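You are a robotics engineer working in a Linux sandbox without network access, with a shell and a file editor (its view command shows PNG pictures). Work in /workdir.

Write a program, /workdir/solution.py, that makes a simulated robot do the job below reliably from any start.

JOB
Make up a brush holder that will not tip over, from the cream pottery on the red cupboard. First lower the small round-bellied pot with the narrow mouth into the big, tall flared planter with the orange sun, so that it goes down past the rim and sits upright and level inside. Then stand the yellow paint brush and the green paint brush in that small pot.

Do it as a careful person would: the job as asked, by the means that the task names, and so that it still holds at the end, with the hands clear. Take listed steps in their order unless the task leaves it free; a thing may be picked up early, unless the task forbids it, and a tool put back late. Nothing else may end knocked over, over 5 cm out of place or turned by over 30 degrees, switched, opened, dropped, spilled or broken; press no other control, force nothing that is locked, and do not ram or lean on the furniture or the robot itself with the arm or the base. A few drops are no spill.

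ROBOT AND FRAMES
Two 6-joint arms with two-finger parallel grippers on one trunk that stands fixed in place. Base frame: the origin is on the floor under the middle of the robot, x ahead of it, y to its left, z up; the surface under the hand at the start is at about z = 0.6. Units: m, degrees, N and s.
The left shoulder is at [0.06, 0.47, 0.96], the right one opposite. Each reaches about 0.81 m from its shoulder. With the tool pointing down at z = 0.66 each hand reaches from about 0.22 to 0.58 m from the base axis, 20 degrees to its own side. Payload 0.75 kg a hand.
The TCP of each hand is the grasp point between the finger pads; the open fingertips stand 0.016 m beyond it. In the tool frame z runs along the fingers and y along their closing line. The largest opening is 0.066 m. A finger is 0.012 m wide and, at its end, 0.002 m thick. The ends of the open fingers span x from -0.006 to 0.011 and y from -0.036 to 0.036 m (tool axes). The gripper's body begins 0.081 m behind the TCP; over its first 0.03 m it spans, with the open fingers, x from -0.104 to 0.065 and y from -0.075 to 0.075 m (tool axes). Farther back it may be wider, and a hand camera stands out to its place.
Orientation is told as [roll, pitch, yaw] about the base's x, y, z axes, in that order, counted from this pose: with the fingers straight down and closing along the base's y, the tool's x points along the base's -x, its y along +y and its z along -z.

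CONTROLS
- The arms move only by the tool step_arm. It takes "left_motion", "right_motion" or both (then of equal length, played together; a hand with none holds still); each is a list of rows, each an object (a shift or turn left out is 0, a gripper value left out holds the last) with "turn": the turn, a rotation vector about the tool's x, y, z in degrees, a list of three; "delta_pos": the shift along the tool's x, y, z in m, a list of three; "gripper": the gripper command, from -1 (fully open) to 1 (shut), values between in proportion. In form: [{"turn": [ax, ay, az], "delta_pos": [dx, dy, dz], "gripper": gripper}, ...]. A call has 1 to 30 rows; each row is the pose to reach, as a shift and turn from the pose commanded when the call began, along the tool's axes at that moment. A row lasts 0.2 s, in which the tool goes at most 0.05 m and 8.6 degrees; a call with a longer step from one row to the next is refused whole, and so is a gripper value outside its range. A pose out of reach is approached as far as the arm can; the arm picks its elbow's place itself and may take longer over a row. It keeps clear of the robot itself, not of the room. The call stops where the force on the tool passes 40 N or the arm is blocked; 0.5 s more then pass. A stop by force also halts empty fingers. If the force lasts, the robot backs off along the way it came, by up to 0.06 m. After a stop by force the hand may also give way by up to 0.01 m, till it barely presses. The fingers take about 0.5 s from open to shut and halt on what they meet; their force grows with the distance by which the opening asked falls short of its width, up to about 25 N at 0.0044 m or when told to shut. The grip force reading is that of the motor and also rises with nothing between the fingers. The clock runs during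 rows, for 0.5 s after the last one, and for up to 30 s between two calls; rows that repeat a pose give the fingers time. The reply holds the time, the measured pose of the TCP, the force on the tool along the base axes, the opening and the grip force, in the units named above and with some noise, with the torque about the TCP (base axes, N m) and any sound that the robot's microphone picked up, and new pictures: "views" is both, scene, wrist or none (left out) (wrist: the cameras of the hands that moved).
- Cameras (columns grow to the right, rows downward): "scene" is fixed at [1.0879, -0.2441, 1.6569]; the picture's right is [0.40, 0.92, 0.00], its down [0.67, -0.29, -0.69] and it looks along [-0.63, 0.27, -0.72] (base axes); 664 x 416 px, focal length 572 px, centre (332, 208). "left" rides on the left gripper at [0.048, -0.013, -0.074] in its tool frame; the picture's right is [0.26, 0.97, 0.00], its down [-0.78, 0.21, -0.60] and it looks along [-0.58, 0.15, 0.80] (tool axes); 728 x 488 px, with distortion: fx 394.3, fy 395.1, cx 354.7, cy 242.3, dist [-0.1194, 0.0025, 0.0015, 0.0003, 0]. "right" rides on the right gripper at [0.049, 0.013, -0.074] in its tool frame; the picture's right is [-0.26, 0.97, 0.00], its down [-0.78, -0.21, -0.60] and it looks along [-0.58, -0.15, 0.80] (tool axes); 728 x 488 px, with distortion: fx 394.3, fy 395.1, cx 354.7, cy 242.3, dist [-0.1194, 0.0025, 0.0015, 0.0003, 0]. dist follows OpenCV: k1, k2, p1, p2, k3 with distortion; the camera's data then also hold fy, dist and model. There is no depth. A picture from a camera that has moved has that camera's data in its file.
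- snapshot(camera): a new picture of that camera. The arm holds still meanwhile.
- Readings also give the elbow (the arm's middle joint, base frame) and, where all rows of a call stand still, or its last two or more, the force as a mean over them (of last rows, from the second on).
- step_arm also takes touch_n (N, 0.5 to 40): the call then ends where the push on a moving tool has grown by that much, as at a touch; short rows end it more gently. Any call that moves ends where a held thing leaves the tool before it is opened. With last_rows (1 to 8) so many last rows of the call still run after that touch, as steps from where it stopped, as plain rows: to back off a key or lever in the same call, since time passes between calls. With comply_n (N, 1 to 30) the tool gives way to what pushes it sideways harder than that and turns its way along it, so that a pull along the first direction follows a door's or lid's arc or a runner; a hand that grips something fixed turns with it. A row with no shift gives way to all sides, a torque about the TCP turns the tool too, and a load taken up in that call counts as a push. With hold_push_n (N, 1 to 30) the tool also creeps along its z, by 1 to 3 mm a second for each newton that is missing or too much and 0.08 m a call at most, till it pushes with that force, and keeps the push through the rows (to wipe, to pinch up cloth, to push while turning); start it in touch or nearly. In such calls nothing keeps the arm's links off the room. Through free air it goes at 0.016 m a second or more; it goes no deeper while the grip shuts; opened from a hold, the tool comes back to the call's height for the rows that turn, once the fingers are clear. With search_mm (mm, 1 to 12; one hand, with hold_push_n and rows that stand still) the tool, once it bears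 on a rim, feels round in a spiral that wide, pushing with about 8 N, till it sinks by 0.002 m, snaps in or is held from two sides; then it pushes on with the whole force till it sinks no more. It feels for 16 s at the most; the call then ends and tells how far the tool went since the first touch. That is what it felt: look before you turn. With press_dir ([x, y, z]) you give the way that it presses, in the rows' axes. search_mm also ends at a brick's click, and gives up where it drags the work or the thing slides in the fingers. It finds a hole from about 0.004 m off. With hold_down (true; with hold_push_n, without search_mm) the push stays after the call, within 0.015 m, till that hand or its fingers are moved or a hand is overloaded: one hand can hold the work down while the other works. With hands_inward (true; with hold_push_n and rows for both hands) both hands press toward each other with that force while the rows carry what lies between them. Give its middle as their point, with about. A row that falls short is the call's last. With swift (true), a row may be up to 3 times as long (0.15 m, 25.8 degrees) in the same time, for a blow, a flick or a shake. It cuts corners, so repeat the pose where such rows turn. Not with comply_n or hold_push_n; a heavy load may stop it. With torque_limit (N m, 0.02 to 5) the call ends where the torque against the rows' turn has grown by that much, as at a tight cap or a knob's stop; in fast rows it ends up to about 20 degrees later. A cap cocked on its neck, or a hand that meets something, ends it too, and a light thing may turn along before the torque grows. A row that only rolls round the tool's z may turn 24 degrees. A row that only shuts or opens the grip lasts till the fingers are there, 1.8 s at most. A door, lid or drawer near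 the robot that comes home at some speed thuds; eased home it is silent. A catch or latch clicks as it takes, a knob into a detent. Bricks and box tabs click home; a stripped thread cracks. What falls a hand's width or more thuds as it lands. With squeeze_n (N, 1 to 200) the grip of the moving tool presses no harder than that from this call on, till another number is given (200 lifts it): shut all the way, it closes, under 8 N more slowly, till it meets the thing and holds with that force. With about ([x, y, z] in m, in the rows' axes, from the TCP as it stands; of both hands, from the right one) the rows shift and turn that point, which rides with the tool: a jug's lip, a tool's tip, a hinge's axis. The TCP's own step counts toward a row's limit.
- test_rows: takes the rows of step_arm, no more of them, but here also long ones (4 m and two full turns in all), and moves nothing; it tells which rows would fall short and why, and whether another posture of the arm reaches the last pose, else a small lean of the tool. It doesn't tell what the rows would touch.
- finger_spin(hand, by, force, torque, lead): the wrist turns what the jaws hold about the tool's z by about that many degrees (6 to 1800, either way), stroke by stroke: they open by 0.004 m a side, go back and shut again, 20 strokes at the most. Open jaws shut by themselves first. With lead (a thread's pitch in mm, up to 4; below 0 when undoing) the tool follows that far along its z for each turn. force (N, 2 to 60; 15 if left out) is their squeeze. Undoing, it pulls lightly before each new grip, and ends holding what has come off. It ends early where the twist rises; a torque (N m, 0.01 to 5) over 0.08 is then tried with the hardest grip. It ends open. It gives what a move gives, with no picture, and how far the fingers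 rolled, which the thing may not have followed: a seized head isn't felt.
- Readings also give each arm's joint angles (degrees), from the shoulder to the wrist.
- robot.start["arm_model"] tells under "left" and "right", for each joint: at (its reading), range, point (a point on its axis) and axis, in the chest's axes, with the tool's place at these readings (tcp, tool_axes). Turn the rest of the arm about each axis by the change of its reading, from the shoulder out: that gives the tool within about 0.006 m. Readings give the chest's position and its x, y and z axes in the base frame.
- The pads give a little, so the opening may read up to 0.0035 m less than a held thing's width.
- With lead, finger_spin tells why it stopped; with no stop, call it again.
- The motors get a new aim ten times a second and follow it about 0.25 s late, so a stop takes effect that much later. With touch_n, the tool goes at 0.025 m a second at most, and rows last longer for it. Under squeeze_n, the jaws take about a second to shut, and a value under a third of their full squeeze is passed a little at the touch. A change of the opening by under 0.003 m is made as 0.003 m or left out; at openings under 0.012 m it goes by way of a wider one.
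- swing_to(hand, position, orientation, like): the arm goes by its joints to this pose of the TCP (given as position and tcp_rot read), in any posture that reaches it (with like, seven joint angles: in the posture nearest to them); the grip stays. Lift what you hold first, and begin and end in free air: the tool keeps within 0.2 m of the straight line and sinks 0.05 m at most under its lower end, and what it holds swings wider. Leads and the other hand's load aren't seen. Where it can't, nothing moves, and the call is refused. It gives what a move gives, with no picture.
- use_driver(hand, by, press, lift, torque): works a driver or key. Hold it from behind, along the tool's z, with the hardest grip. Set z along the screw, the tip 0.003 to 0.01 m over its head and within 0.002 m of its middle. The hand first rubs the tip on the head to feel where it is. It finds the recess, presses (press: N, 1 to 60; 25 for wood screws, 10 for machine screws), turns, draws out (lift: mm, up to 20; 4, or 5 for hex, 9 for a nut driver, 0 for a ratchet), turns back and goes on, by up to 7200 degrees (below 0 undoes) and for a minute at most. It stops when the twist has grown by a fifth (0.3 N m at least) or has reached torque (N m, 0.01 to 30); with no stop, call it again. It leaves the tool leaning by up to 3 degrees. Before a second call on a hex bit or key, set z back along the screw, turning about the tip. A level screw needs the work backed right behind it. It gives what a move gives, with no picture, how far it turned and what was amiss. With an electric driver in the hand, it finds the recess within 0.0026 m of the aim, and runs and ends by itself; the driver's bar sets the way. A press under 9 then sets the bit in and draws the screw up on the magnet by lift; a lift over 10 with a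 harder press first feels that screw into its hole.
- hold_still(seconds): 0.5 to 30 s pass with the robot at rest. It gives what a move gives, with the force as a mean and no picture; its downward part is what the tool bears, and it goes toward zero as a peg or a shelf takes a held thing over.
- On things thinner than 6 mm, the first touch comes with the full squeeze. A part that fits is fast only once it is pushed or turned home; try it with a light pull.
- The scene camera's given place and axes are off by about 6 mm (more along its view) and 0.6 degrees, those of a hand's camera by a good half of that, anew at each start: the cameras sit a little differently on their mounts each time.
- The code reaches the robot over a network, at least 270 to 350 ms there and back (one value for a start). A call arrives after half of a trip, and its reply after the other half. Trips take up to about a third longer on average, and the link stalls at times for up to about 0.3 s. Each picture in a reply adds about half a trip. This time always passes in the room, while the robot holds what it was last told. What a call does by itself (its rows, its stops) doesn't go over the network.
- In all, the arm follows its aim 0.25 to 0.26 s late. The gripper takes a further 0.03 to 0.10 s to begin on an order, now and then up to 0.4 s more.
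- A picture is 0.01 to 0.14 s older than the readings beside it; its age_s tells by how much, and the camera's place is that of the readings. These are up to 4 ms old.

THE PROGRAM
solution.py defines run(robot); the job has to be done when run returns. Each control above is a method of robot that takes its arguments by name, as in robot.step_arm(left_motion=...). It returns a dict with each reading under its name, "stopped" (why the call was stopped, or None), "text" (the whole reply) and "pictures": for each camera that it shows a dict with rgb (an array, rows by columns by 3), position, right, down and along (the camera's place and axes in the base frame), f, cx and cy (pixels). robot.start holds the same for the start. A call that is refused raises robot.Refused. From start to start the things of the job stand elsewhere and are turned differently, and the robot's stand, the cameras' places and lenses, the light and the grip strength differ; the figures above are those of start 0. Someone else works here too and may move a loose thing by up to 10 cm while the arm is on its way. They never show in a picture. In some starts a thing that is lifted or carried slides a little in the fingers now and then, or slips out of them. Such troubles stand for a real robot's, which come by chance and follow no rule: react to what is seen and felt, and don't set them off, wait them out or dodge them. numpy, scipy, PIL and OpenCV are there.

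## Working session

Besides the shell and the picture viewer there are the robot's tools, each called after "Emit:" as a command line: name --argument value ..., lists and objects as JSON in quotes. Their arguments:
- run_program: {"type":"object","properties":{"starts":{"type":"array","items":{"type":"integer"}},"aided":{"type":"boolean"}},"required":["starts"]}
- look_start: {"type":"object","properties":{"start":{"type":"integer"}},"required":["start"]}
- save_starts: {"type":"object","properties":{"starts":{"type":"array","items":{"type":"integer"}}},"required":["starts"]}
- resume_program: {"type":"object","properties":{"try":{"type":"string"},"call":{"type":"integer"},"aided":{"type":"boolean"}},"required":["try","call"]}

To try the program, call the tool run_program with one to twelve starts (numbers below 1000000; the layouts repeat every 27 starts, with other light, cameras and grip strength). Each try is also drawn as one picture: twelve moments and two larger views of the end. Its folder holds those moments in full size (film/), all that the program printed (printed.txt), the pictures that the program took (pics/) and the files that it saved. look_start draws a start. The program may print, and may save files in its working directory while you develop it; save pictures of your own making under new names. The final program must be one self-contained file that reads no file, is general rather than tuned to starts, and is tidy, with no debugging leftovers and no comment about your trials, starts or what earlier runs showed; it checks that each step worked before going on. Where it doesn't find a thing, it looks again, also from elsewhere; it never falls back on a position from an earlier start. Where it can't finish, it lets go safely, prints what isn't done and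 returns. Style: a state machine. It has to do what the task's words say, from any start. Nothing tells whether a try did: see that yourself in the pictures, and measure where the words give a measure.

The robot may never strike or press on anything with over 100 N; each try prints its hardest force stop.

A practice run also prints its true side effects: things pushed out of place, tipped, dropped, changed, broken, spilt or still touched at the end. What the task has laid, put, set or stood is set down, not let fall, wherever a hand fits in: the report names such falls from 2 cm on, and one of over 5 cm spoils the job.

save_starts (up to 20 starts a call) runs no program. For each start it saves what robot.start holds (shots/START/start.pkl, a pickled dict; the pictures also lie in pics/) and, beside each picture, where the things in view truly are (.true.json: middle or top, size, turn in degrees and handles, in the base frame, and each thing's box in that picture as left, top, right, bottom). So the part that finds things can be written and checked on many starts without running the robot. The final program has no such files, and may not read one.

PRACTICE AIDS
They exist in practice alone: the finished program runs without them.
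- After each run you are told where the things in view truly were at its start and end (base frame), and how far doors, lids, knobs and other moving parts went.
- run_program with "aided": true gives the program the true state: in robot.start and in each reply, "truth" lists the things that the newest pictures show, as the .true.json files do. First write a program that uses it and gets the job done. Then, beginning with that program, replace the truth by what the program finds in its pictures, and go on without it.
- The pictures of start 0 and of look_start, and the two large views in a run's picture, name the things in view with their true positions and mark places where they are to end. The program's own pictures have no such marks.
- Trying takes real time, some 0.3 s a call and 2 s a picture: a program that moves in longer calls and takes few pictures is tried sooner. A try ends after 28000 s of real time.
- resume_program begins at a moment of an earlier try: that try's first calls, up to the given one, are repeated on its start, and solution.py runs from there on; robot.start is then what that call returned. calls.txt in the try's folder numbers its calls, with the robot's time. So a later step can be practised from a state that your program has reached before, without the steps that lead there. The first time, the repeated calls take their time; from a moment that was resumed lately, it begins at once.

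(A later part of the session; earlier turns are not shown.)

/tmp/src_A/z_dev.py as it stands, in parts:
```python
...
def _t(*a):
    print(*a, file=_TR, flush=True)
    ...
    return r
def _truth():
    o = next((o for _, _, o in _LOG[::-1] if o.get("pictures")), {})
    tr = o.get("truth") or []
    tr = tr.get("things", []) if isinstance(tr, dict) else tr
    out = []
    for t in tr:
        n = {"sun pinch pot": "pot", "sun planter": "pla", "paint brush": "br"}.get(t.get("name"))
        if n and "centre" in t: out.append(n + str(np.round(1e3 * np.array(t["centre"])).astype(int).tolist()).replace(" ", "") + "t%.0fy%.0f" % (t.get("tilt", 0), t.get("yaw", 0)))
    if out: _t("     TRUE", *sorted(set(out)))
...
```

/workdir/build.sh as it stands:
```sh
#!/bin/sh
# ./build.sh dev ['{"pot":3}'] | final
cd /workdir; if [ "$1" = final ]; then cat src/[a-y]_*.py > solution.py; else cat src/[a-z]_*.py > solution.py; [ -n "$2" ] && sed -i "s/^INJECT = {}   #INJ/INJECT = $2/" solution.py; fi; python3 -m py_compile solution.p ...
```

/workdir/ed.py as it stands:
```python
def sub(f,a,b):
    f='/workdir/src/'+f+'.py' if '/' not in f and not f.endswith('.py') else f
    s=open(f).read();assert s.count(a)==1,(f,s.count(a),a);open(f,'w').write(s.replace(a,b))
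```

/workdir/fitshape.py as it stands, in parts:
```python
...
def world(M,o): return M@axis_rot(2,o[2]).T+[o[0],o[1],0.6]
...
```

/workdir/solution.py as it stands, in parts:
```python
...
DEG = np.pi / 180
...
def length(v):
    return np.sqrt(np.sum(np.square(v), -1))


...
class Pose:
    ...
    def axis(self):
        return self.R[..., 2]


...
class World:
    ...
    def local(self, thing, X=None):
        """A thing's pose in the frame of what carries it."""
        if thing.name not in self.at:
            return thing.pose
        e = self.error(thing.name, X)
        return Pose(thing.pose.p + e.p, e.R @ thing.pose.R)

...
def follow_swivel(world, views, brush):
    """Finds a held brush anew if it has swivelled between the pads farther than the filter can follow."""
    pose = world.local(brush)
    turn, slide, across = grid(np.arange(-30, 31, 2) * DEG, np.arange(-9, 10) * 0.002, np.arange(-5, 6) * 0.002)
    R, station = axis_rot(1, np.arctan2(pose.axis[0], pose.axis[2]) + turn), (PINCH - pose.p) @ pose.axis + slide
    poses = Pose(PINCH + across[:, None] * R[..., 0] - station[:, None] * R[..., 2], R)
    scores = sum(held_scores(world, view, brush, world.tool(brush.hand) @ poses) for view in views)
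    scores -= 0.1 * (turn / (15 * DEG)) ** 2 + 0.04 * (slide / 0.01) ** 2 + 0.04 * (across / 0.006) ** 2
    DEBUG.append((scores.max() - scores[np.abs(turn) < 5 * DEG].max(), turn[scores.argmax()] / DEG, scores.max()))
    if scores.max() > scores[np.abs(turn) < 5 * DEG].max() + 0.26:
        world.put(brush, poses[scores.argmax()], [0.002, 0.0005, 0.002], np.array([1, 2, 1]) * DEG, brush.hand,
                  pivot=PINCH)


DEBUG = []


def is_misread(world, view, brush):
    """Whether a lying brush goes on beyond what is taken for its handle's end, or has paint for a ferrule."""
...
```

```bash
cd /workdir && python3 - <<'EOF'
from ed import sub
sub('e_find','''    DEBUG.append((scores.max() - scores[np.abs(turn) < 5 * DEG].max(), turn[scores.argmax()] / DEG, scores.max()))
''','')
sub('e_find','''DEBUG = []


''','')
s=open('src/z_dev.py').read()
s=s.replace("def _truth():","""_fs = follow_swivel
def follow_swivel(world, views, brush):
    a = world.local(brush); t0 = _tm.process_time(); _fs(world, views, brush); b = world.local(brush)
    if length(a.p - b.p) > 1e-6: _t("   SWIVEL %.0f -> %.0f" % tuple(np.degrees(np.arctan2(-x.axis[2], abs(x.axis[0]))) for x in (a, b)), "cpu %.2f" % (_tm.process_time() - t0))
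def _truth():""",1)
open('src/z_dev.py','w').write(s)
EOF
grep -n DEBUG src/*; ./build.sh dev; cat tr.sh; cat t_held.py | tail -20
```

```text
2634 solution.py
#!/bin/sh
# tr.sh RUN  -> compact state list ; tr.sh RUN from to -> lines
f=$(ls -d /workdir/runs/$1)/trace.txt
if [ -z "$2" ]; then grep -n -E '^[a-zA-Z]|^  plan' $f | sed -E 's/^([0-9]+):([a-z_]{3})[a-z_]* +[a-z]* t=.*/\1\2/; s/^[0-9]+:  plan (.)[a-z]* (...)[a-z]*/[\1 \2/; s/ None$/]/; s/cost/c/; s/spin/r/' | tr '\n' ' '; echo; else sed -n "$2,$3p" $f | sed -E 's/ +/ /g; s/\[ /[/g; s/legs1 //' | cut -c1-${4:-170}; fi
        if out is not None:out.append(overlay(w,v,rgb))
        pe=np.degrees(np.arctan2(-w.local(t).axis[2],abs(w.local(t).axis[0])))
        if T is None:rows.append((n,pe,np.nan,np.nan,np.nan));continue
        la=tool.R.T@T[1];pt=np.degrees(np.arctan2(-la[2],abs(la[0])))
        rows.append((n,pe,pt,1e3*(T[0]-P.p-.09*P.axis)@P.axis,np.degrees(tilt(P))))
    return rows
if __name__=='__main__':
    E=[];Q=os.environ.get('Q')
    for pat in sys.argv[1:]:
      for d in sorted(glob.glob('runs/'+pat)):
        r=d[5:]
        if not os.path.exists(d+'/states.pkl') or 'TRUE' not in open(d+'/trace.txt').read():continue
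        for name,ns in episodes(r):
            try:rows=replay(r,name,ns)
            except Exception as e:print(r,name,'ERR',repr(e)[:60]);continue
            up=[x for x in rows if x[4]<50]
            if not up:continue
            E+=[(x[1]-x[2],x[3]) for x in up]
            if not Q or max(abs(x[1]-x[2]) for x in up[1:] or up)>6:print(r,name[:3],ns[0],' '.join('%.0f/%.0f(%.0f)'%x[1:4] for x in rows),'<<<' if max(abs(x[1]-x[2]) for x in up)>6 else '',flush=True)
    E=np.array(E);print(len(E),'pitch err mean %.1f rms %.1f p90 %.1f max %.1f'%(E[:,0].mean(),np.sqrt((E[:,0]**2).mean()),np.percentile(abs(E[:,0]),90),abs(E[:,0]).max()),'slide mean %.1f sd %.1f'%(E[:,1].mean(),E[:,1].std()))
```

Emit:
run_program --starts '[702,352,525,453,474,620,633,636,614,621]' --aided true

```text
start 702: the program ran to its end; ended at 263 s after 103 calls; force stops 0; side effects: none; picture: runs/055_start702/film.png
truly, at the start (base frame, m): sun pinch pot middle [0.449, 0.086, 0.641], turned -53.0 degrees; sun planter top [0.351, 0.182, 0.607], turned -136.0 degrees; paint brush middle [0.277, -0.013, 0.604], turned -36.0 degrees; sun cup top [0.449, 0.086, 0.607], turned -53.0 degrees; paint brush middle [0.54, 0.215, 0.604], turned -57.0 degrees; envelope pack middle [0.499, 0.389, 1.024], turned -45.0 degrees; saucer middle [0.654, 0.287, 1.03], turned -53.0 degrees; voucher stand middle [0.554, 0.451, 1.105], turned -45.0 degrees; cream bud vase middle [0.654, 0.287, 1.078], turned -53.0 degrees; sun planter middle [0.351, 0.182, 0.657], turned -136.0 degrees; sun bowl middle [0.555, -0.019, 0.636], turned -65.0 degrees; key bunch middle [0.183, 0.234, 0.61], turned -25.0 degrees; rota sheet middle [0.174, 0.227, 0.601], its own corners [[0.059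, 0.292, 0.601], [0.08, 0.134, 0.6], [0.288, 0.161, 0.605], [0.267, 0.32, 0.6]], 100% lying open
truly, at the end (base frame, m): sun pinch pot middle [0.353, 0.182, 0.648], turned -23.0 degrees; paint brush middle [0.326, 0.171, 0.689], turned -150.0 degrees; paint brush middle [0.332, 0.159, 0.694], turned -158.0 degrees; envelope pack middle [0.499, 0.389, 1.024], turned -45.0 degrees; voucher stand middle [0.554, 0.451, 1.105], turned -45.0 degrees; saucer middle [0.654, 0.287, 1.03], turned -53.0 degrees; cream bud vase middle [0.654, 0.287, 1.078], turned -53.0 degrees; sun planter middle [0.351, 0.182, 0.656], turned -136.0 degrees; key bunch middle [0.183, 0.234, 0.61], turned -25.0 degrees; rota sheet middle [0.174, 0.227, 0.601], its own corners [[0.059, 0.292, 0.601], [0.08, 0.134, 0.6], [0.288, 0.161, 0.605], [0.267, 0.32, 0.6]], 100% lying open
truly, parts that move: red cupboard right door turns from 0 (shut) to 110 (open) degrees: 0 at the start, 0 to 0 on the way, 0 at the end
Done: the pot sits in the planter and both brushes stand in it

start 352: the program ran to its end; ended at 290 s after 118 calls; force stops 0; side effects: none; picture: runs/055_start352/film.png
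truly, at the start (base frame, m): sun pinch pot middle [0.395, 0.147, 0.641], turned -165.0 degrees; sun planter top [0.348, 0.327, 0.607], turned -126.0 degrees; paint brush middle [0.285, 0.026, 0.604], turned -24.0 degrees; sun cup top [0.395, 0.147, 0.607], turned -165.0 degrees; paint brush middle [0.484, 0.205, 0.604], turned 131.0 degrees; envelope pack middle [0.464, 0.424, 1.024], turned -45.0 degrees; saucer middle [0.618, 0.322, 1.03], turned -53.0 degrees; cream bud vase middle [0.618, 0.322, 1.078], turned -53.0 degrees; sun planter middle [0.348, 0.327, 0.657], turned -126.0 degrees; sun bowl middle [0.52, 0.017, 0.636], turned -65.0 degrees; rota sheet middle [0.139, 0.262, 0.601], its own corners [[0.024, 0.328, 0.601], [0.045, 0.169, 0.6], [0.253, 0.197, 0.605], [0.232, 0.355, 0.6]], 100% lying open; doodled cup middle [0.587, -0.134, 0.635], turned -53.0 degrees
truly, at the end (base frame, m): sun pinch pot middle [0.348, 0.323, 0.648], turned -75.0 degrees; sun planter top [0.348, 0.327, 0.607], turned -126.0 degrees; paint brush middle [0.316, 0.331, 0.697], turned 135.0 degrees; sun cup top [0.348, 0.323, 0.614], turned -75.0 degrees; paint brush middle [0.343, 0.352, 0.689], turned 101.0 degrees; envelope pack middle [0.464, 0.424, 1.024], turned -45.0 degrees; sun planter middle [0.348, 0.327, 0.656], turned -126.0 degrees
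truly, parts that move: red cupboard right door turns from 0 (shut) to 110 (open) degrees: 0 at the start, 0 to 0 on the way, 0 at the end
Not done: the small pot does not sit level in the planter

start 525: the program ran to its end; ended at 369 s after 145 calls; force stops 0; side effects: none; picture: runs/055_start525/film.png
truly, at the start (base frame, m): sun pinch pot middle [0.484, 0.05, 0.641], turned -53.0 degrees; sun planter top [0.4, 0.17, 0.607], turned -53.0 degrees; paint brush middle [0.366, -0.045, 0.604], turned -37.0 degrees; sun cup top [0.484, 0.05, 0.607], turned -53.0 degrees; paint brush middle [0.546, 0.168, 0.604], turned -49.0 degrees; envelope pack middle [0.535, 0.354, 1.024], turned -45.0 degrees; striped mug middle [0.439, 0.495, 1.051], turned -45.0 degrees; voucher stand middle [0.59, 0.416, 1.105], turned -45.0 degrees; saucer middle [0.689, 0.251, 1.03], turned -53.0 degrees; cream bud vase middle [0.689, 0.251, 1.078], turned -53.0 degrees; sun planter middle [0.4, 0.17, 0.657], turned -53.0 degrees; sun bowl middle [0.591, -0.054, 0.636], turned -65.0 degrees; candle holder middle [0.771, 0.17, 1.039], turned -45.0 degrees; candle middle [0.771, 0.17, 1.135], turned -45.0 degrees; doodled cup middle [0.658, -0.205, 0.635], turned -53.0 degrees; key bunch middle [0.218, 0.198, 0.61], turned -25.0 degrees
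truly, at the end (base frame, m): sun pinch pot middle [0.373, 0.145, 0.648], turned -142.0 degrees; sun planter top [0.374, 0.146, 0.607], turned -64.0 degrees; paint brush middle [0.345, 0.135, 0.689], turned -166.0 degrees; sun cup top [0.373, 0.145, 0.614], turned -142.0 degrees; paint brush middle [0.342, 0.147, 0.691], turned -167.0 degrees; striped mug middle [0.439, 0.495, 1.051], turned -45.0 degrees; envelope pack middle [0.535, 0.354, 1.024], turned -45.0 degrees; voucher stand middle [0.59, 0.416, 1.105], turned -45.0 degrees; cream bud vase middle [0.689, 0.251, 1.078], turned -53.0 degrees; saucer middle [0.689, 0.251, 1.03], turned -53.0 degrees
truly, parts that move: red cupboard right door turns from 0 (shut) to 110 (open) degrees: 0 at the start, 0 to 0 on the way, 0 at the end
Setback: the left arm stopped in row 6 (left hand): the held thing left the tool; the commanded pose is now the measured one
Done: the pot sits in the planter and both brushes stand in it

start 453: the program ran to its end; ended at 221 s after 91 calls; force stops 0; side effects: none; picture: runs/055_start453/film.png
truly, at the start (base frame, m): sun pinch pot middle [0.378, -0.307, 0.641], turned -98.0 degrees; sun planter top [0.484, -0.116, 0.607], turned 152.0 degrees; paint brush middle [0.241, -0.406, 0.604], turned 86.0 degrees; sun cup top [0.378, -0.307, 0.607], turned -98.0 degrees; paint brush middle [0.518, -0.371, 0.604], turned -78.0 degrees; envelope pack middle [0.628, -0.128, 1.024], turned -90.0 degrees; striped mug middle [0.66, 0.04, 1.051], turned -90.0 degrees; sun planter middle [0.484, -0.116, 0.657], turned 152.0 degrees; candle holder middle [0.665, -0.425, 1.039], turned -90.0 degrees; key bunch middle [0.295, -0.014, 0.61], turned -70.0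 degrees; sun bowl middle [0.379, -0.456, 0.636], turned -110.0 degrees; rota sheet middle [0.283, -0.013, 0.601], its own corners [[0.249, 0.115, 0.601], [0.152, -0.012, 0.6], [0.318, -0.14, 0.605], [0.415, -0.013, 0.6]], 100% lying open; card pack middle [0.662, -0.543, 1.059], turned -90.0 degrees; saucer middle [0.665, -0.309, 1.03], turned -98.0 degrees; card holder middle [0.661, -0.543, 1.072], turned -90.0 degrees; candle middle [0.665, -0.425, 1.135], turned -90.0 degrees
truly, at the end (base frame, m): sun pinch pot middle [0.487, -0.115, 0.648], turned 172.0 degrees; sun planter top [0.484, -0.116, 0.607], turned 152.0 degrees; paint brush middle [0.492, -0.143, 0.689], turned -79.0 degrees; sun cup top [0.487, -0.115, 0.614], turned 172.0 degrees; paint brush middle [0.486, -0.085, 0.694], turned 67.0 degrees; cream bud vase middle [0.665, -0.309, 1.078], turned -98.0 degrees; saucer middle [0.665, -0.309, 1.03], turned -98.0 degrees; candle middle [0.665, -0.425, 1.135], turned -90.0 degrees; candle holder middle [0.665, -0.425, 1.039], turned -90.0 degrees; glazed vase middle [0.66, 0.2, 1.086], turned 43.0 degrees; envelope pack middle [0.628, -0.128, 1.024], turned -90.0 degrees; card pack middle [0.662, -0.543, 1.059], turned -90.0 degrees; card holder middle [0.661, -0.543, 1.072], turned -90.0 degrees
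Setback: the yellow brush is not between the fingers
Done: the pot sits in the planter and both brushes stand in it

start 474: the program ran to its end; ended at 260 s after 102 calls; force stops 0; side effects: none; picture: runs/055_start474/film.png
truly, at the start (base frame, m): sun pinch pot middle [0.378, -0.057, 0.641], turned -98.0 degrees; sun planter top [0.454, 0.137, 0.607], turned -5.0 degrees; paint brush middle [0.222, 0.021, 0.604], turned 120.0 degrees; sun cup top [0.378, -0.057, 0.607], turned -98.0 degrees; paint brush middle [0.525, -0.134, 0.604], turned -60.0 degrees; envelope pack middle [0.628, 0.122, 1.024], turned -90.0 degrees; sun planter middle [0.454, 0.137, 0.657], turned -5.0 degrees; candle holder middle [0.665, -0.175, 1.039], turned -90.0 degrees; card pack middle [0.662, -0.294, 1.059], turned -90.0 degrees; card holder middle [0.661, -0.294, 1.072], turned -90.0 degrees; candle middle [0.665, -0.175, 1.135], turned -90.0 degrees; striped mug middle [0.66, 0.29, 1.051], turned -90.0 degrees; terracotta cup middle [0.625, -0.408, 1.054], turned -98.0 degrees; saucer middle [0.665, -0.06, 1.03], turned -98.0 degrees; cream bud vase middle [0.665, -0.06, 1.078], turned -98.0 degrees; voucher stand middle [0.711, 0.127, 1.105], turned -90.0 degrees
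truly, at the end (base frame, m): sun pinch pot middle [0.456, 0.14, 0.648], turned -11.0 degrees; sun planter top [0.454, 0.137, 0.607], turned -5.0 degrees; paint brush middle [0.484, 0.155, 0.701], turned 33.0 degrees; sun cup top [0.456, 0.14, 0.614], turned -11.0 degrees; paint brush middle [0.425, 0.143, 0.691], turned 156.0 degrees; terracotta cup middle [0.625, -0.408, 1.054], turned -98.0 degrees; striped mug middle [0.66, 0.29, 1.051], turned -90.0 degrees; card pack middle [0.662, -0.294, 1.059], turned -90.0 degrees; glazed vase middle [0.66, 0.45, 1.086], turned 43.0 degrees; card holder middle [0.661, -0.294, 1.072], turned -90.0 degrees; envelope pack middle [0.628, 0.122, 1.024], turned -90.0 degrees; candle middle [0.665, -0.175, 1.135], turned -90.0 degrees; candle holder middle [0.665, -0.175, 1.039], turned -90.0 degrees; pink bud vase middle [0.69, -0.483, 1.096], turned -98.0 degrees; glazed pinch pot middle [0.66, 0.57, 1.051], turned -171.0 degrees
truly, parts that move: red cupboard right door turns from 0 (shut) to 110 (open) degrees: 0 at the start, 0 to 0 on the way, 0 at the end
Setback: the right arm stopped in row 7 (right hand): the held thing left the tool; the commanded pose is now the measured one
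Done: the pot sits in the planter and both brushes stand in it

start 620: the program ran to its end; ended at 296 s after 122 calls; force stops 0; side effects: none; picture: runs/055_start620/film.png
truly, at the start (base frame, m): sun pinch pot middle [0.449, 0.085, 0.641], turned -53.0 degrees; sun planter top [0.365, 0.205, 0.607], turned -53.0 degrees; paint brush middle [0.313, 0.002, 0.604], turned 136.0 degrees; sun cup top [0.449, 0.085, 0.607], turned -53.0 degrees; paint brush middle [0.515, 0.228, 0.604], turned -57.0 degrees; envelope pack middle [0.499, 0.389, 1.024], turned -45.0 degrees; voucher stand middle [0.554, 0.451, 1.105], turned -45.0 degrees; striped mug middle [0.403, 0.53, 1.051], turned -45.0 degrees; saucer middle [0.654, 0.287, 1.03], turned -53.0 degrees; cream bud vase middle [0.654, 0.287, 1.078], turned -53.0 degrees; sun planter middle [0.365, 0.205, 0.657], turned -53.0 degrees; candle holder middle [0.736, 0.205, 1.039], turned -45.0 degrees; sun bowl middle [0.555, -0.019, 0.636], turned -65.0 degrees; key bunch middle [0.183, 0.234, 0.61], turned -25.0 degrees; rota sheet middle [0.174, 0.227, 0.601], its own corners [[0.06, 0.292, 0.601], [0.08, 0.134, 0.6], [0.289, 0.161, 0.605], [0.267, 0.32, 0.6]], 100% lying open
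truly, at the end (base frame, m): sun pinch pot middle [0.367, 0.204, 0.648], turned 51.0 degrees; sun planter top [0.365, 0.205, 0.607], turned -53.0 degrees; paint brush middle [0.349, 0.227, 0.69], turned 137.0 degrees; sun cup top [0.367, 0.204, 0.614], turned 51.0 degrees; paint brush middle [0.334, 0.201, 0.695], turned 168.0 degrees; striped mug middle [0.403, 0.53, 1.051], turned -45.0 degrees; envelope pack middle [0.499, 0.389, 1.024], turned -45.0 degrees; voucher stand middle [0.554, 0.451, 1.105], turned -45.0 degrees; saucer middle [0.654, 0.287, 1.03], turned -53.0 degrees; sun planter middle [0.365, 0.205, 0.656], turned -53.0 degrees; cream bud vase middle [0.654, 0.287, 1.078], turned -53.0 degrees; key bunch middle [0.183, 0.234, 0.61], turned -25.0 degrees; rota sheet middle [0.174, 0.227, 0.601], its own corners [[0.06, 0.292, 0.601], [0.08, 0.134, 0.6], [0.289, 0.161, 0.605], [0.267, 0.32, 0.6]], 100% lying open
truly, parts that move: red cupboard right door turns from 0 (shut) to 110 (open) degrees: 0 at the start, 0 to 0 on the way, 0 at the end
Setback: the left arm stopped in row 8 (left hand): the held thing left the tool; the commanded pose is now the measured one
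Done: the pot sits in the planter and both brushes stand in it

start 633: the program ran to its end; ended at 378 s after 146 calls; force stops 0; side effects: none; picture: runs/055_start633/film.png
truly, at the start (base frame, m): sun pinch pot middle [0.484, 0.05, 0.641], turned -53.0 degrees; sun planter top [0.4, 0.17, 0.607], turned -53.0 degrees; paint brush middle [0.366, -0.045, 0.604], turned -37.0 degrees; paint brush middle [0.546, 0.168, 0.604], turned -49.0 degrees; envelope pack middle [0.535, 0.354, 1.024], turned -45.0 degrees; striped mug middle [0.439, 0.495, 1.051], turned -45.0 degrees; voucher stand middle [0.59, 0.416, 1.105], turned -45.0 degrees; saucer middle [0.689, 0.251, 1.03], turned -53.0 degrees; cream bud vase middle [0.689, 0.251, 1.078], turned -53.0 degrees; sun planter middle [0.4, 0.17, 0.657], turned -53.0 degrees; candle holder middle [0.771, 0.17, 1.039], turned -45.0 degrees; sun bowl middle [0.591, -0.054, 0.636], turned -65.0 degrees; key bunch middle [0.218, 0.198, 0.61], turned -25.0 degrees; rota sheet middle [0.209, 0.191, 0.601], its own corners [[0.095, 0.257, 0.601], [0.116, 0.099, 0.6], [0.324, 0.126, 0.605], [0.303, 0.284, 0.6]], 100% lying open
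truly, at the end (base frame, m): sun pinch pot middle [0.388, 0.144, 0.648], turned 22.0 degrees; paint brush middle [0.359, 0.142, 0.689], turned -175.0 degrees; sun cup top [0.388, 0.144, 0.614], turned 22.0 degrees; paint brush middle [0.416, 0.157, 0.692], turned 44.0 degrees; envelope pack middle [0.535, 0.354, 1.024], turned -45.0 degrees; voucher stand middle [0.59, 0.416, 1.105], turned -45.0 degrees; cream bud vase middle [0.689, 0.251, 1.078], turned -53.0 degrees; saucer middle [0.689, 0.251, 1.03], turned -53.0 degrees
truly, parts that move: red cupboard right door turns from 0 (shut) to 110 (open) degrees: 0 at the start, 0 to 0 on the way, 0 at the end
Done: the pot sits in the planter and both brushes stand in it

start 636: the program ran to its end; ended at 252 s after 102 calls; force stops 0; side effects: none; picture: runs/055_start636/film.png
truly, at the start (base frame, m): sun pinch pot middle [0.378, -0.057, 0.641], turned -98.0 degrees; sun planter top [0.454, 0.137, 0.607], turned -5.0 degrees; paint brush middle [0.222, 0.021, 0.604], turned 120.0 degrees; sun cup top [0.378, -0.057, 0.607], turned -98.0 degrees; paint brush middle [0.525, -0.134, 0.604], turned -60.0 degrees; envelope pack middle [0.628, 0.122, 1.024], turned -90.0 degrees; candle holder middle [0.665, -0.175, 1.039], turned -90.0 degrees; sun planter middle [0.454, 0.137, 0.657], turned -5.0 degrees; saucer middle [0.665, -0.06, 1.03], turned -98.0 degrees; cream bud vase middle [0.665, -0.06, 1.078], turned -98.0 degrees; sun bowl middle [0.379, -0.206, 0.636], turned -110.0 degrees; key bunch middle [0.295, 0.236, 0.61], turned -70.0 degrees; rota sheet middle [0.283, 0.237, 0.601], its own corners [[0.249, 0.365, 0.601], [0.152, 0.238, 0.6], [0.318, 0.11, 0.605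], [0.415, 0.237, 0.6]], 100% lying open; doodled cup middle [0.32, -0.36, 0.635], turned -98.0 degrees
truly, at the end (base frame, m): sun pinch pot middle [0.453, 0.137, 0.648], turned -20.0 degrees; sun planter top [0.454, 0.137, 0.607], turned -5.0 degrees; paint brush middle [0.432, 0.116, 0.689], turned -143.0 degrees; sun cup top [0.453, 0.137, 0.614], turned -20.0 degrees; paint brush middle [0.422, 0.131, 0.691], turned -152.0 degrees; terracotta cup middle [0.625, -0.408, 1.054], turned -98.0 degrees; card pack middle [0.662, -0.294, 1.059], turned -90.0 degrees; card holder middle [0.661, -0.294, 1.072], turned -90.0 degrees; envelope pack middle [0.628, 0.122, 1.024], turned -90.0 degrees; candle middle [0.665, -0.175, 1.135], turned -90.0 degrees; candle holder middle [0.665, -0.175, 1.039], turned -90.0 degrees
truly, parts that move: red cupboard right door turns from 0 (shut) to 110 (open) degrees: 0 at the start, 0 to 0 on the way, 0 at the end
Done: the pot sits in the planter and both brushes stand in it

start 614: the program ran to its end; ended at 318 s after 130 calls; force stops 0; side effects: none; picture: runs/055_start614/film.png
truly, at the start (base frame, m): sun pinch pot middle [0.401, -0.208, 0.641], turned 88.0 degrees; sun planter top [0.523, 0.015, 0.607], turned -53.0 degrees; paint brush middle [0.237, -0.134, 0.604], turned -81.0 degrees; sun cup top [0.401, -0.208, 0.607], turned 88.0 degrees; paint brush middle [0.56, -0.316, 0.604], turned 78.0 degrees; key bunch middle [0.345, 0.086, 0.61], turned -70.0 degrees; rota sheet middle [0.333, 0.087, 0.601], its own corners [[0.299, 0.215, 0.601], [0.202, 0.088, 0.6], [0.368, -0.04, 0.605], [0.465, 0.087, 0.6]], 100% lying open; candle holder middle [0.715, -0.325, 1.039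], turned -90.0 degrees; sun planter middle [0.523, 0.015, 0.657], turned -53.0 degrees; card holder middle [0.711, -0.444, 1.072], turned -90.0 degrees; sun bowl middle [0.429, -0.356, 0.636], turned -110.0 degrees; saucer middle [0.715, -0.21, 1.03], turned -98.0 degrees; doodled cup middle [0.37, -0.51, 0.635], turned -98.0 degrees; cream bud vase middle [0.715, -0.21, 1.078], turned -98.0 degrees; envelope pack middle [0.678, -0.028, 1.024], turned -90.0 degrees
truly, at the end (base frame, m): sun pinch pot middle [0.517, 0.03, 0.648], turned 165.0 degrees; sun planter top [0.515, 0.033, 0.607], turned -48.0 degrees; paint brush middle [0.496, 0.051, 0.69], turned 145.0 degrees; sun cup top [0.517, 0.03, 0.614], turned 165.0 degrees; paint brush middle [0.535, 0.006, 0.69], turned -45.0 degrees
Done: the pot sits in the planter and both brushes stand in it

start 621: the program ran to its end; ended at 268 s after 102 calls; force stops 0; side effects: none; picture: runs/055_start621/film.png
truly, at the start (base frame, m): sun pinch pot middle [0.449, 0.085, 0.641], turned -53.0 degrees; sun planter top [0.351, 0.182, 0.607], turned -136.0 degrees; paint brush middle [0.277, -0.013, 0.604], turned -36.0 degrees; paint brush middle [0.54, 0.215, 0.604], turned -57.0 degrees; envelope pack middle [0.499, 0.389, 1.024], turned -45.0 degrees; saucer middle [0.654, 0.287, 1.03], turned -53.0 degrees; voucher stand middle [0.554, 0.451, 1.105], turned -45.0 degrees; striped mug middle [0.403, 0.53, 1.051], turned -45.0 degrees; cream bud vase middle [0.654, 0.287, 1.078], turned -53.0 degrees; sun planter middle [0.351, 0.182, 0.657], turned -136.0 degrees; candle holder middle [0.736, 0.205, 1.039], turned -45.0 degrees; key bunch middle [0.183, 0.234, 0.61],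 turned -25.0 degrees; rota sheet middle [0.174, 0.227, 0.601], its own corners [[0.06, 0.292, 0.601], [0.08, 0.134, 0.6], [0.289, 0.161, 0.605], [0.267, 0.32, 0.6]], 100% lying open; sun bowl middle [0.555, -0.019, 0.636], turned -65.0 degrees
truly, at the end (base frame, m): sun pinch pot middle [0.352, 0.182, 0.648], turned -22.0 degrees; sun planter top [0.351, 0.182, 0.607], turned -136.0 degrees; paint brush middle [0.324, 0.171, 0.689], turned -157.0 degrees; sun cup top [0.352, 0.182, 0.614], turned -22.0 degrees; paint brush middle [0.329, 0.162, 0.691], turned -155.0 degrees; striped mug middle [0.403, 0.53, 1.051], turned -45.0 degrees; envelope pack middle [0.499, 0.389, 1.024], turned -45.0 degrees; voucher stand middle [0.554, 0.451, 1.105], turned -45.0 degrees; cream bud vase middle [0.654, 0.287, 1.078], turned -53.0 degrees; saucer middle [0.654, 0.287, 1.03], turned -53.0 degrees
truly, parts that move: red cupboard right door turns from 0 (shut) to 110 (open) degrees: 0 at the start, 0 to 0 on the way, 0 at the end
Done: the pot sits in the planter and both brushes stand in it
```

```bash
cd /workdir; grep -H SWIVEL runs/055*/trace.txt; ./tr.sh 055_start352; tail -45 runs/055_start352/trace.txt | sed -E 's/ +/ /g' | cut -c1-200
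```

```text
runs/055_start633/trace.txt:   SWIVEL 28 -> 46 cpu 0.28
1sur 10dec 11loo 16dec [l pot g0 r20 c2.9] 18app 23gra 27lif 32car 37low 46rel 49ins 58dec [l yel s140 p-5 r10 c3.7] 60app 65gra 71lif 76car 81low 86lif 91car 97low 102rel 107dec [l yel s140 p5 r0 c1.4] 109app 114gra 119lif 124car 130low 135lif 140car 145car 151low 160rel 162ins 182dec 183sea 189dec [l yel s140 p5 r-10 c3.3] 191app 196gra 202lif 207car 212low 221rel 223ins 237dec 238fin 
 c95 l legs1 err [-0.4 -0.9 -0.6] 0.6deg q [-56 67 -27 -14 49 156] F [-9.4 14.8 9.3] w32.0 
 c96 l legs1 err [ 0.6 0.4 -0.2] 0.4deg q [-56 69 -29 -13 49 155] F [-8.9 15.9 10.8] w32.0 
 v65 l pot@[347,326,607]t2 pla[348,327,600] yel[288,29,604]t90y-24 gre@[343,353,690]t36y100 yel18/18
 TRUE br[285,26,604]t0y-24 br[343,352,690]t55y99 pla[348,327,656]t0y-126 pot[348,323,648]t0y-75
 c98 l legs1 err [-0.9 0.5 0.5] 0.2deg q [-56 69 -29 -14 48 155] F [ 2. -2. 3.8] w12.0 
lift yellow t=244 w 7.2 66.0
 c101 l legs1 err [-1.7 0.7 -4.1] 0.5deg q [-56 64 -24 -13 50 154] F [ 10.8 -17.4 -13.8] w7.2 
 v66 s pot@[347,326,607]t2 pla[348,327,600] yel*[286,30,642]t90y-24 gre@[343,353,690]t36y100 pot5/48 pla26/55 yel5/6 gre0/15
 v67 l pot@[347,326,607]t2 pla[348,327,600] yel*[286,30,642]t90y-24 gre@[343,353,690]t36y100
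 TRUE br[283,28,643]t10y-24 br[343,352,690]t55y99 pla[348,327,656]t0y-126 pot[348,323,648]t0y-75
carry yellow t=250 w 7.0 66.0
 c105 l legs3 err [ 0.3 -0.4 -0.6] 0.9deg q [-53 39 12 42 108 10] F [-0.4 -1.8 4.2] w7.0 
 v68 s pot@[347,326,607]t2 pla[348,327,600] yel*[331,337,830]t12y152 gre@[343,353,690]t36y100 pot35/48 pla31/55 yel10/18 gre12/15
 v69 l pot@[347,326,607]t2 pla[348,327,600] yel*[332,336,829]t12y153 gre@[343,353,690]t36y100 pot10/36 pla2/80 yel1/1 gre0/16
 TRUE br[332,338,830]t83y146 br[343,352,690]t55y99 pla[348,327,656]t0y-126 pot[348,323,648]t0y-75
lower yellow t=262 w 7.0 66.0
 c107 l legs1 err [ 0.3 -0.1 0.9] 0.4deg q [-54 44 11 40 105 7] F [-5.9 9. 6.7] w7.0 
 v70 s pot@[347,326,607]t2 pla[348,327,600] yel*[329,332,794]t13y150 gre@[343,353,690]t36y100 pot12/48 pla21/55 yel9/18 gre9/15
 v71 l pot@[347,326,607]t2 pla[348,327,600] yel*[329,332,794]t13y150 gre@[343,353,690]t36y100 pot15/41 pla0/85 yel1/1 gre0/17
 TRUE br[329,333,796]t82y144 br[343,352,690]t55y99 pla[348,327,656]t0y-126 pot[348,323,648]t0y-75
 c109 l legs1 err [-0.6 -0.9 0. ] 0.4deg q [-55 59 4 38 99 2] F [-5.1 7.6 9.9] w7.0 
 v72 s pot@[347,326,607]t2 pla[348,327,600] yel*[321,324,706]t13y142 gre@[343,353,690]t36y100 pot0/48 pla16/55 yel2/10 gre0/15
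 v73 l pot@[347,326,607]t2 pla[348,327,600] yel*[321,324,706]t13y142 gre@[343,353,690]t36y100 pot2/48 pla0/95 yel1/1 gre9/14
 TRUE br[321,325,708]t81y138 br[343,352,689]t54y100 pla[348,327,656]t0y-126 pot[348,323,648]t0y-75
release yellow t=270 w 7.0 66.0
 c112 l legs1 err [-0.8 -0.2 -0.1] 0.1deg q [-60 62 -8 35 108 6] F [-6. 12.5 8.2] w32.0 
inspect yellow t=274 w 32.0 66.0
 c113 l legs1 err [-0.7 0.4 1.9] 0.6deg q [-42 28 7 17 87 24] F [ 12.4 -12. -4.8] w66.0 
 v74 s pot@[347,326,607]t2 pla[348,326,600] yel@[312,335,705]t20y138 gre@[343,352,690]t36y100 pot38/48 pla48/55 yel6/8 gre15/15
 v75 l pot@[347,326,607]t2 pla[348,326,600] yel@[312,335,705]t20y138 gre@[343,352,690]t36y100 pot32/48 pla94/140 yel12/17 gre14/18
 TRUE br[316,331,697]t80y135 br[343,352,689]t54y101 pla[348,327,656]t0y-126 pot[348,323,648]t0y-75
 locate yel@[316,332,696]t28y136 pot 2 [39 95]
 locate gre@[344,350,687]t38y102 pot 2 [70 75]
 c115 l legs1 err [-0.8 1.9 0.7] 0.2deg q [-38 5 2 21 98 72] F [ 1.1 -0.9 -8.3] w66.0 
 v76 s pot@[347,326,607]t2 pla[348,326,600] yel@[316,332,695]t29y136 gre@[344,350,687]t38y102 pot37/48 pla43/55 yel8/8 gre14/15
 v77 l pot@[347,326,607]t2 pla[348,326,600] yel@[316,332,695]t29y137 gre@[344,350,687]t38y102 pot16/48 pla67/87 yel12/18 gre13/18
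 TRUE br[316,331,697]t80y135 br[343,352,689]t54y101 pla[348,327,656]t0y-126 pot[348,323,648]t0y-75
 v78 l pot@[348,326,612]t6 pla[348,327,600] yel@[316,332,695]t28y137 gre@[344,351,687]t38y102 pot19/48 pla75/87 yel11/17 gre13/18
 locate yel@[313,335,703]t27y137 pot 2 [22 88 78]
 locate gre@[342,356,697]t36y102 pot 2 [65 74 87]
decide yellow t=282 w 66.0 66.0
finish yellow t=282 w 66.0 66.0
 c117 l legs1 err [-1.3 -0. 1.6] 0.2deg q [-31 -31 25 1 85 -4] F [ 8.8 -4.8 8.5] w66.0 
 v79 s pot@[343,330,608]t11 pla[348,326,600] yel@[313,334,703]t28y137 gre@[342,356,697]t37y102 pot25/48 pla48/55 yel5/7 gre10/12
 TRUE br[316,331,697]t80y135 br[343,352,689]t54y101 pla[348,327,656]t0y-126 pot[348,323,648]t0y-75
```

```bash
cd /workdir && ./tr.sh 055_start352 58 190 190
```

```text
decide pot t=70 w 66.0 66.0
 plan left yellow s140 p-5 spin10 cost3.7 None
approach yellow t=70 w 66.0 66.0
 c29 l err [-0.6 0.2 -0.6] 0.8deg q [-28 54 -7 -7 52 25] F [-10.4 5. 7.8] w32.0 
 v20 s pot@[348,325,607]t1 pla[349,326,600] yel[484,206,604]t90y131 gre[484,206,604]t90y131 pot48/48 pla42/55 yel18/18 gre18/18
 v21 l pot@[348,325,607]t1 pla[349,326,600] yel[483,206,604]t90y131 gre[484,206,604]t90y131 yel18/18 gre18/18
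 TRUE br[285,26,604]t0y-24 br[484,205,604]t0y131 pla[348,327,656]t0y-126 pot[349,325,648]t0y-74
grasp yellow t=76 w 32.0 66.0
 c31 l err [-0.5 0.1 0.3] 0.3deg q [-27 60 -10 -8 48 26] F [-11.5 5.9 9.4] w32.0 
 c32 l err [1.8 -0.9 0.7] 0.5deg q [-27 62 -11 -8 47 26] F [-4.8 3.2 6.2] w32.0 
 v22 l pot@[348,325,607]t1 pla[349,326,600] yel[484,206,604]t90y131 gre[484,206,604]t90y131 yel18/18 gre18/18
 TRUE br[285,26,604]t0y-24 br[484,205,604]t0y131 pla[348,327,656]t0y-126 pot[349,325,648]t0y-74
 c34 l err [1.2 -0.5 2. ] 0.4deg q [-27 62 -12 -8 47 26] F [-4.3 1.3 6.1] w12.0 
lift yellow t=87 w 7.2 66.0
 c37 l err [-0.2 0.9 -2.1] 0.3deg q [-27 56 -8 -8 50 26] F [13. -7.4 -12.1] w7.2 
 v23 s pot@[348,325,607]t1 pla[349,326,600] yel*[484,204,642]t91y131 gre? pot48/48 pla43/55 yel7/18
 v24 l pot@[348,325,607]t1 pla[349,326,600] yel*[484,204,642]t91y131 gre[485,204,604]t90y132 yel0/1 gre13/18
 TRUE br[285,26,604]t0y-24 br[483,207,644]t11y130 pla[348,327,656]t0y-126 pot[349,325,648]t0y-74
carry yellow t=92 w 7.2 66.0
 c41 l legs4 err [0.8 0. 1.1] 1.1deg q [-58 41 19 67 101 33] F [1.2 -1.1 3.5] w7.2 
 v25 s pot@[348,326,607]t1 pla[349,326,600] yel*[368,325,832]t12y5 gre[484,204,604]t90y132 pot12/48 pla27/55 yel0/18 gre0/18
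 v26 l pot@[349,326,607]t2 pla[349,326,600] yel*[368,323,831]t12y5 gre[485,204,604]t90y132 pot9/19 pla0/54 yel0/1
 TRUE br[285,26,604]t0y-24 br[370,324,835]t84y1 pla[348,327,656]t0y-126 pot[349,325,648]t0y-74
lower yellow t=106 w 7.2 66.0
 c43 l err [-0.5 0.9 -0.4] 0.3deg q [-58 48 18 67 100 29] F [-6.3 7.3 8.6] w7.2 
 v27 s pot@[349,326,607]t2 pla[349,326,600] yel*[364,317,794]t20y30 gre[484,204,604]t90y132 pot4/48 pla16/55 yel1/18 gre1/18
 v28 l pot@[349,326,607]t2 pla[349,326,600] yel*[364,317,794]t20y30 gre[484,204,604]t90y132 pot10/23 pla0/57 yel0/1
 TRUE br[285,26,604]t0y-24 br[371,327,797]t85y-3 pla[348,327,656]t0y-126 pot[349,325,648]t0y-74
lift yellow t=110 w 7.2 66.0
 c45 l err [-0.6 1. -0.8] 0.1deg q [-58 44 19 67 101 31] F [5.7 -9. -12.1] w7.2 
 v29 s pot@[349,326,607]t2 pla[349,326,600] yel*[365,323,815]t16y20 gre[484,204,604]t90y132 pot8/48 pla20/55 yel1/18 gre0/18
 v30 l pot@[349,326,607]t2 pla[349,326,600] yel*[365,322,815]t16y20 gre[484,204,604]t90y132 pot8/18 pla0/52 yel0/1
 TRUE br[285,26,604]t0y-24 br[371,329,819]t85y-4 pla[348,327,656]t0y-126 pot[349,325,648]t0y-74
carry yellow t=115 w 7.2 66.0
 c48 l legs3 err [-0.4 2.1 -1.8] 0.7deg q [-50 58 -9 12 50 30] F [-7.8 9. 7.9] w7.2 
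 v31 s pot@[349,326,607]t2 pla[349,326,600] yel*[374,103,628]t84y89 gre[484,204,604]t90y132 pot26/48 pla24/55 yel11/18 gre0/18
 v32 l pot@[349,326,607]t2 pla[349,326,600] yel*[374,103,628]t84y89 gre[380,149,604]t90y89 gre11/18
 TRUE br[285,26,604]t0y-24 br[375,104,629]t8y89 pla[348,327,656]t0y-126 pot[349,325,648]t0y-74
 c50 l err [-1.2 0.6 -1. ] 0.4deg q [-48 55 -4 8 43 34] F [10.5 -12.2 -11.7] w7.2 
lower yellow t=128 w 7.2 66.0
 c51 l err [0.8 0.1 0.2] 0.5deg q [-48 58 -5 8 40 33] F [-8.3 8.1 9.2] w7.2 
 c52 l err [2.2 -2. 1.5] 0.6deg q [-48 60 -7 8 40 33] F [-10.2 11.3 9.7] w7.2 
 v33 l pot@[349,326,607]t2 pla[349,326,600] yel*[379,98,604]t90y90 gre[380,149,604]t90y89 gre6/18
 TRUE br[285,26,604]t0y-24 br[378,99,604]t0y90 pla[348,327,656]t0y-126 pot[349,325,648]t0y-74
release yellow t=132 w 7.2 66.0
 c55 l err [-1.5 1.3 0.7] 0.3deg q [-48 52 -2 7 45 34] F [10.2 -10.6 -12.8] w18.2 
 v34 s pot@[348,326,607]t2 pla[349,326,600] yel[379,100,604]t90y90 gre[378,101,604]t90y90 pot43/48 pla28/55 yel18/18 gre18/18
 v35 l pot@[348,326,607]t2 pla[349,326,600] yel[378,100,604]t90y90 gre[378,100,604]t90y90 yel18/18 gre18/18
 TRUE br[285,26,604]t0y-24 br[378,99,604]t0y90 pla[348,327,656]t0y-126 pot[349,325,648]t0y-74
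decide yellow t=137 w 18.2 66.0
 plan left yellow s140 p5 spin0 cost1.4 None
approach yellow t=137 w 18.2 66.0
 c57 l err [0. -0.5 -0.5] 0.2deg q [-44 48 6 -5 32 47] F [9.2 -10.4 -10.9] w32.2 
 v36 s pot@[348,326,607]t2 pla[349,326,600] yel[378,101,604]t90y90 gre[378,101,604]t90y90 pot48/48 pla32/55 yel18/18 gre18/18
 v37 l pot@[348,326,607]t2 pla[349,325,600] yel[378,100,604]t90y91 gre[378,100,604]t90y91 yel18/18 gre18/18
 TRUE br[285,26,604]t0y-24 br[378,99,604]t0y90 pla[348,327,656]t0y-126 pot[349,325,648]t0y-74
grasp yellow t=141 w 32.2 66.0
 c59 l err [2. 0.3 0.1] 0.6deg q [-44 55 3 -6 28 47] F [-7.4 7.6 9.4] w32.2 
 c60 l err [-0.2 -0.5 -0.3] 0.2deg q [-45 57 1 -6 28 47] F [-6.8 8.5 9.5] w32.2 
 v38 l pot@[348,326,607]t2 pla[348,326,600] yel[378,100,604]t90y91 gre[378,100,604]t90y91 yel18/18 gre18/18
 TRUE br[285,26,604]t0y-24 br[378,99,604]t0y90 pla[348,327,656]t0y-126 pot[349,325,648]t0y-74
lift yellow t=148 w 7.0 66.0
 c63 l err [-0.9 -0.7 -0.5] 0.5deg q [-45 51 4 -5 32 47] F [9.9 -8.8 -12.7] w7.0 
 v39 s pot@[348,326,607]t2 pla[348,326,600] yel*[377,100,644]t90y90 gre[403,84,604]t90y90 pot48/48 pla31/55 yel12/18 gre12/18
 v40 l pot@[348,326,607]t2 pla[348,326,600] yel*[377,100,644]t90y90 gre?
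 TRUE br[285,26,604]t0y-24 br[377,98,645]t0y90 pla[348,327,656]t0y-126 pot[349,325,648]t0y-74
carry yellow t=152 w 7.0 66.0
 c65 l legs3 err [-1.3 -0.4 -0.9] 0.4deg q [-58 36 22 50 100 10] F [1. -1.4 3.8] w7.0 
 v41 s pot@[348,326,607]t2 pla[348,325,600] yel*[334,343,829]t11y157 gre? pot33/48 pla19/55 yel3/18
 v42 l pot@[348,326,607]t2 pla[349,326,600] yel*[335,342,828]t11y162 gre? pot11/36 pla1/80 yel1/1
 TRUE br[285,26,604]t0y-24 br[334,340,832]t84y133 pla[348,327,656]t0y-126 pot[349,325,648]t0y-74
 c67 l err [-0.7 0.1 2. ] 0.3deg q [-58 31 24 49 96 12] F [6.5 -10.8 -9.6] w7.0 
lower yellow t=164 w 7.0 66.0
 c68 l err [-0.1 -0.5 -0.5] 0.4deg q [-58 38 23 49 92 8] F [-5.2 7.8 7. ] w7.0 
 v43 s pot@[348,326,607]t2 pla[349,326,600] yel*[331,331,795]t18y111 gre? pot22/48 pla15/55 yel5/18
 v44 l pot@[348,326,607]t2 pla[349,326,600] yel*[331,331,795]t19y111 gre? pot16/48 pla0/90 yel0/1
 TRUE br[285,26,604]t0y-24 br[332,338,796]t78y114 pla[348,327,656]t0y-126 pot[349,325,648]t0y-74
lift yellow t=166 w 7.0 66.0
 c70 l err [-0. -0.5 -1.1] 0.2deg q [-58 34 24 49 94 10] F [5.2 -9.7 -11.7] w7.0 
 v45 s pot@[348,326,607]t2 pla[349,326,600] yel*[331,331,817]t16y116 gre? pot36/48 pla17/55 yel2/18
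 v46 l pot@[348,326,607]t2 pla[349,326,600] yel*[331,331,816]t16y116 gre? pot15/48 pla0/91 yel0/2
 TRUE br[285,26,604]t0y-24 br[331,338,817]t78y113 pla[348,327,656]t0y-126 pot[349,325,648]t0y-74
carry yellow t=170 w 7.0 66.0
 c72 l err [-0.5 0.8 -0.6] 0.3deg q [-57 36 21 62 95 36] F [-7. 9.6 6.3] w7.0 
 v47 s pot@[348,326,607]t2 pla[349,326,600] yel*[370,332,832]t10y-33 gre? pot30/48 pla30/55 yel1/18
 v48 l pot@[348,326,607]t2 pla[349,326,600] yel*[369,332,832]t10y-34 gre? pot15/30 pla0/72 yel0/2
 TRUE br[285,26,604]t0y-24 br[368,333,832]t84y-3 pla[348,327,656]t0y-126 pot[349,325,648]t0y-74
carry yellow t=174 w 7.0 66.0
 c74 l err [0.1 0.1 0.4] 0.3deg q [-57 32 24 49 95 13] F [7.2 -8.5 -9.3] w7.0 
 v49 s pot@[348,326,607]t2 pla[349,326,600] yel*[335,347,839]t10y163 gre? pot35/48 pla20/55 yel3/18
 v50 l pot@[348,326,607]t2 pla[349,326,600] yel*[335,347,840]t11y165 gre? pot14/48 pla1/90 yel0/3
 TRUE br[285,26,604]t0y-24 br[333,340,831]t78y111 pla[348,327,656]t0y-126 pot[349,325,648]t0y-74
 c76 l err [-1. -0.4 0.7] 0.3deg q [-57 30 25 48 90 14] F [3.7 -8.1 -8.8] w7.0 
lower yellow t=181 w 7.0 66.0
 c77 l err [1.1 -0.7 -0.4] 0.3deg q [-57 36 25 48 86 10] F [-5.9 8. 6.1] w7.0 
 v51 s pot@[348,326,607]t2 pla[349,326,600] yel*[334,345,798]t11y150 gre? pot37/48 pla15/55 yel3/18
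 v52 l pot@[348,326,607]t2 pla[349,326,600] yel*[334,345,798]t11y151 gre? pot18/48 pla0/106 yel0/4
 TRUE br[285,26,604]t0y-24 br[332,331,785]t72y101 pla[348,327,656]t0y-126 pot[349,325,648]t0y-74
 c79 l err [2.6 1.9 5.9] 1.2deg q [-57 48 22 49 76 1] F [-6.7 12.3 22.6] w7.0 
 v53 s pot@[348,326,607]t2 pla[349,326,600] yel*[332,346,713]t14y130 gre? pot1/48 pla8/55 yel2/14
 v54 l pot@[348,326,607]t2 pla[348,325,600] yel*[334,346,712]t14y128 gre? pot3/48 pla10/94 yel1/4
 TRUE br[285,26,604]t0y-24 br[332,334,700]t72y105 pla[348,327,656]t0y-126 pot[348,323,648]t0y-75
release yellow t=189 w 7.0 66.0
 c82 l err [0. 0.4 -0.1] 0.2deg q [-63 47 16 42 83 5] F [-1. 3.3 -8.5] w32.0 
inspect yellow t=193 w 32.0 66.0
 c83 l err [-1.1 -1.1 1. ] 0.3deg q [-53 24 14 31 82 45] F [-0.1 -1.5 -8.3] w66.0 
 v55 s pot@[348,326,607]t2 pla[349,325,600] yel@[333,348,712]t13y129 gre? pot32/48 pla46/55 yel1/14
 v56 l pot@[348,326,607]t2 pla[348,325,600] yel@[333,348,712]t13y129 gre? pot34/48 pla103/139 yel0/18
 TRUE br[285,26,604]t0y-24 br[343,352,690]t55y99 pla[348,327,656]t0y-126 pot[348,323,648]t0y-75
 locate yel@[333,348,712]t13y129 pot 0 [0 1]
 locate gre@[344,351,688]t36y101 pot 2 [83 72]
 c85 l err [-1.2 1.8 0.6] 0.7deg q [-39 3 17 17 87 44] F [11.4 -9.7 -0.4] w66.0 
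 v57 s pot@[348,326,607]t2 pla[349,326,600] yel@[333,349,712]t13y130 gre@[344,351,688]t36y101 pot39/48 pla46/55 yel0/13 gre14/15
 v58 l pot@[347,325,607]t2 pla[348,325,600] yel@[339,351,712]t15y150 gre@[343,351,687]t36y100 pot42/48 pla85/103 yel4/18 gre14/18
 TRUE br[285,26,604]t0y-24 br[343,352,690]t55y99 pla[348,327,656]t0y-126 pot[348,323,648]t0y-75
 locate yel@[339,351,712]t15y150 pot 0 [0 2 4]
 locate gre@[343,351,688]t36y100 pot 3 [75 72 93]
 c87 l err [-1.4 0.2 0.1] 0.3deg q [-31 -31 25 2 85 -4] F [8.9 -6.7 7.1] w66.0 
 c88 r err [-0.7 -1.2 -11.1] 1.2deg q [65 37 -24 30 29 117] F [-8.4 -20.3 -0.2] w66.0 
 v59 s pot@[347,326,607]t2 pla[348,326,600] yel@[336,354,711]t19y146 gre@[343,351,688]t37y100 pot28/48 pla47/55 yel1/16 gre12/15
 v60 r pot@[347,326,607]t2 pla[348,326,600] yel@[336,354,711]t19y146 gre@[343,352,688]t37y100 pot44/48 pla59/85 yel0/18 gre14/14
 TRUE br[285,26,604]t0y-24 br[343,352,690]t55y99 pla[348,327,656]t0y-126 pot[348,323,648]t0y-75
 locate yel@[336,354,711]t19y146 pot 0 [0 0 15 0]
 locate gre@[343,353,691]t36y100 pot 4 [68 76 93 93]
decide yellow t=212 w 66.0 66.0
search yellow t=212 w 66.0 66.0
 c90 r err [-0.7 1.6 -0.1] 1.0deg q [30 -30 24 -1 87 1] F [8.1 7.4 5.8] w66.0 
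 v61 s pot@[347,326,607]t2 pla[348,327,600] yel? gre@[343,353,690]t36y100 pot37/48 pla45/55 gre14/15
 TRUE br[285,26,604]t0y-24 br[343,352,690]t55y99 pla[348,327,656]t0y-126 pot[348,323,648]t0y-75
 v62 l pot@[347,326,607]t2 pla[348,327,600] yel[288,30,604]t90y-24 gre@[343,353,690]t36y100 pot39/48 pla45/62 yel12/12 gre14/18
 TRUE br[285,26,604]t0y-24 br[343,352,690]t55y99 pla[348,327,656]t0y-126 pot[348,323,648]t0y-75
decide yellow t=225 w 66.0 66.0
 plan left yellow s140 p5 spin-10 cost3.3 None
```

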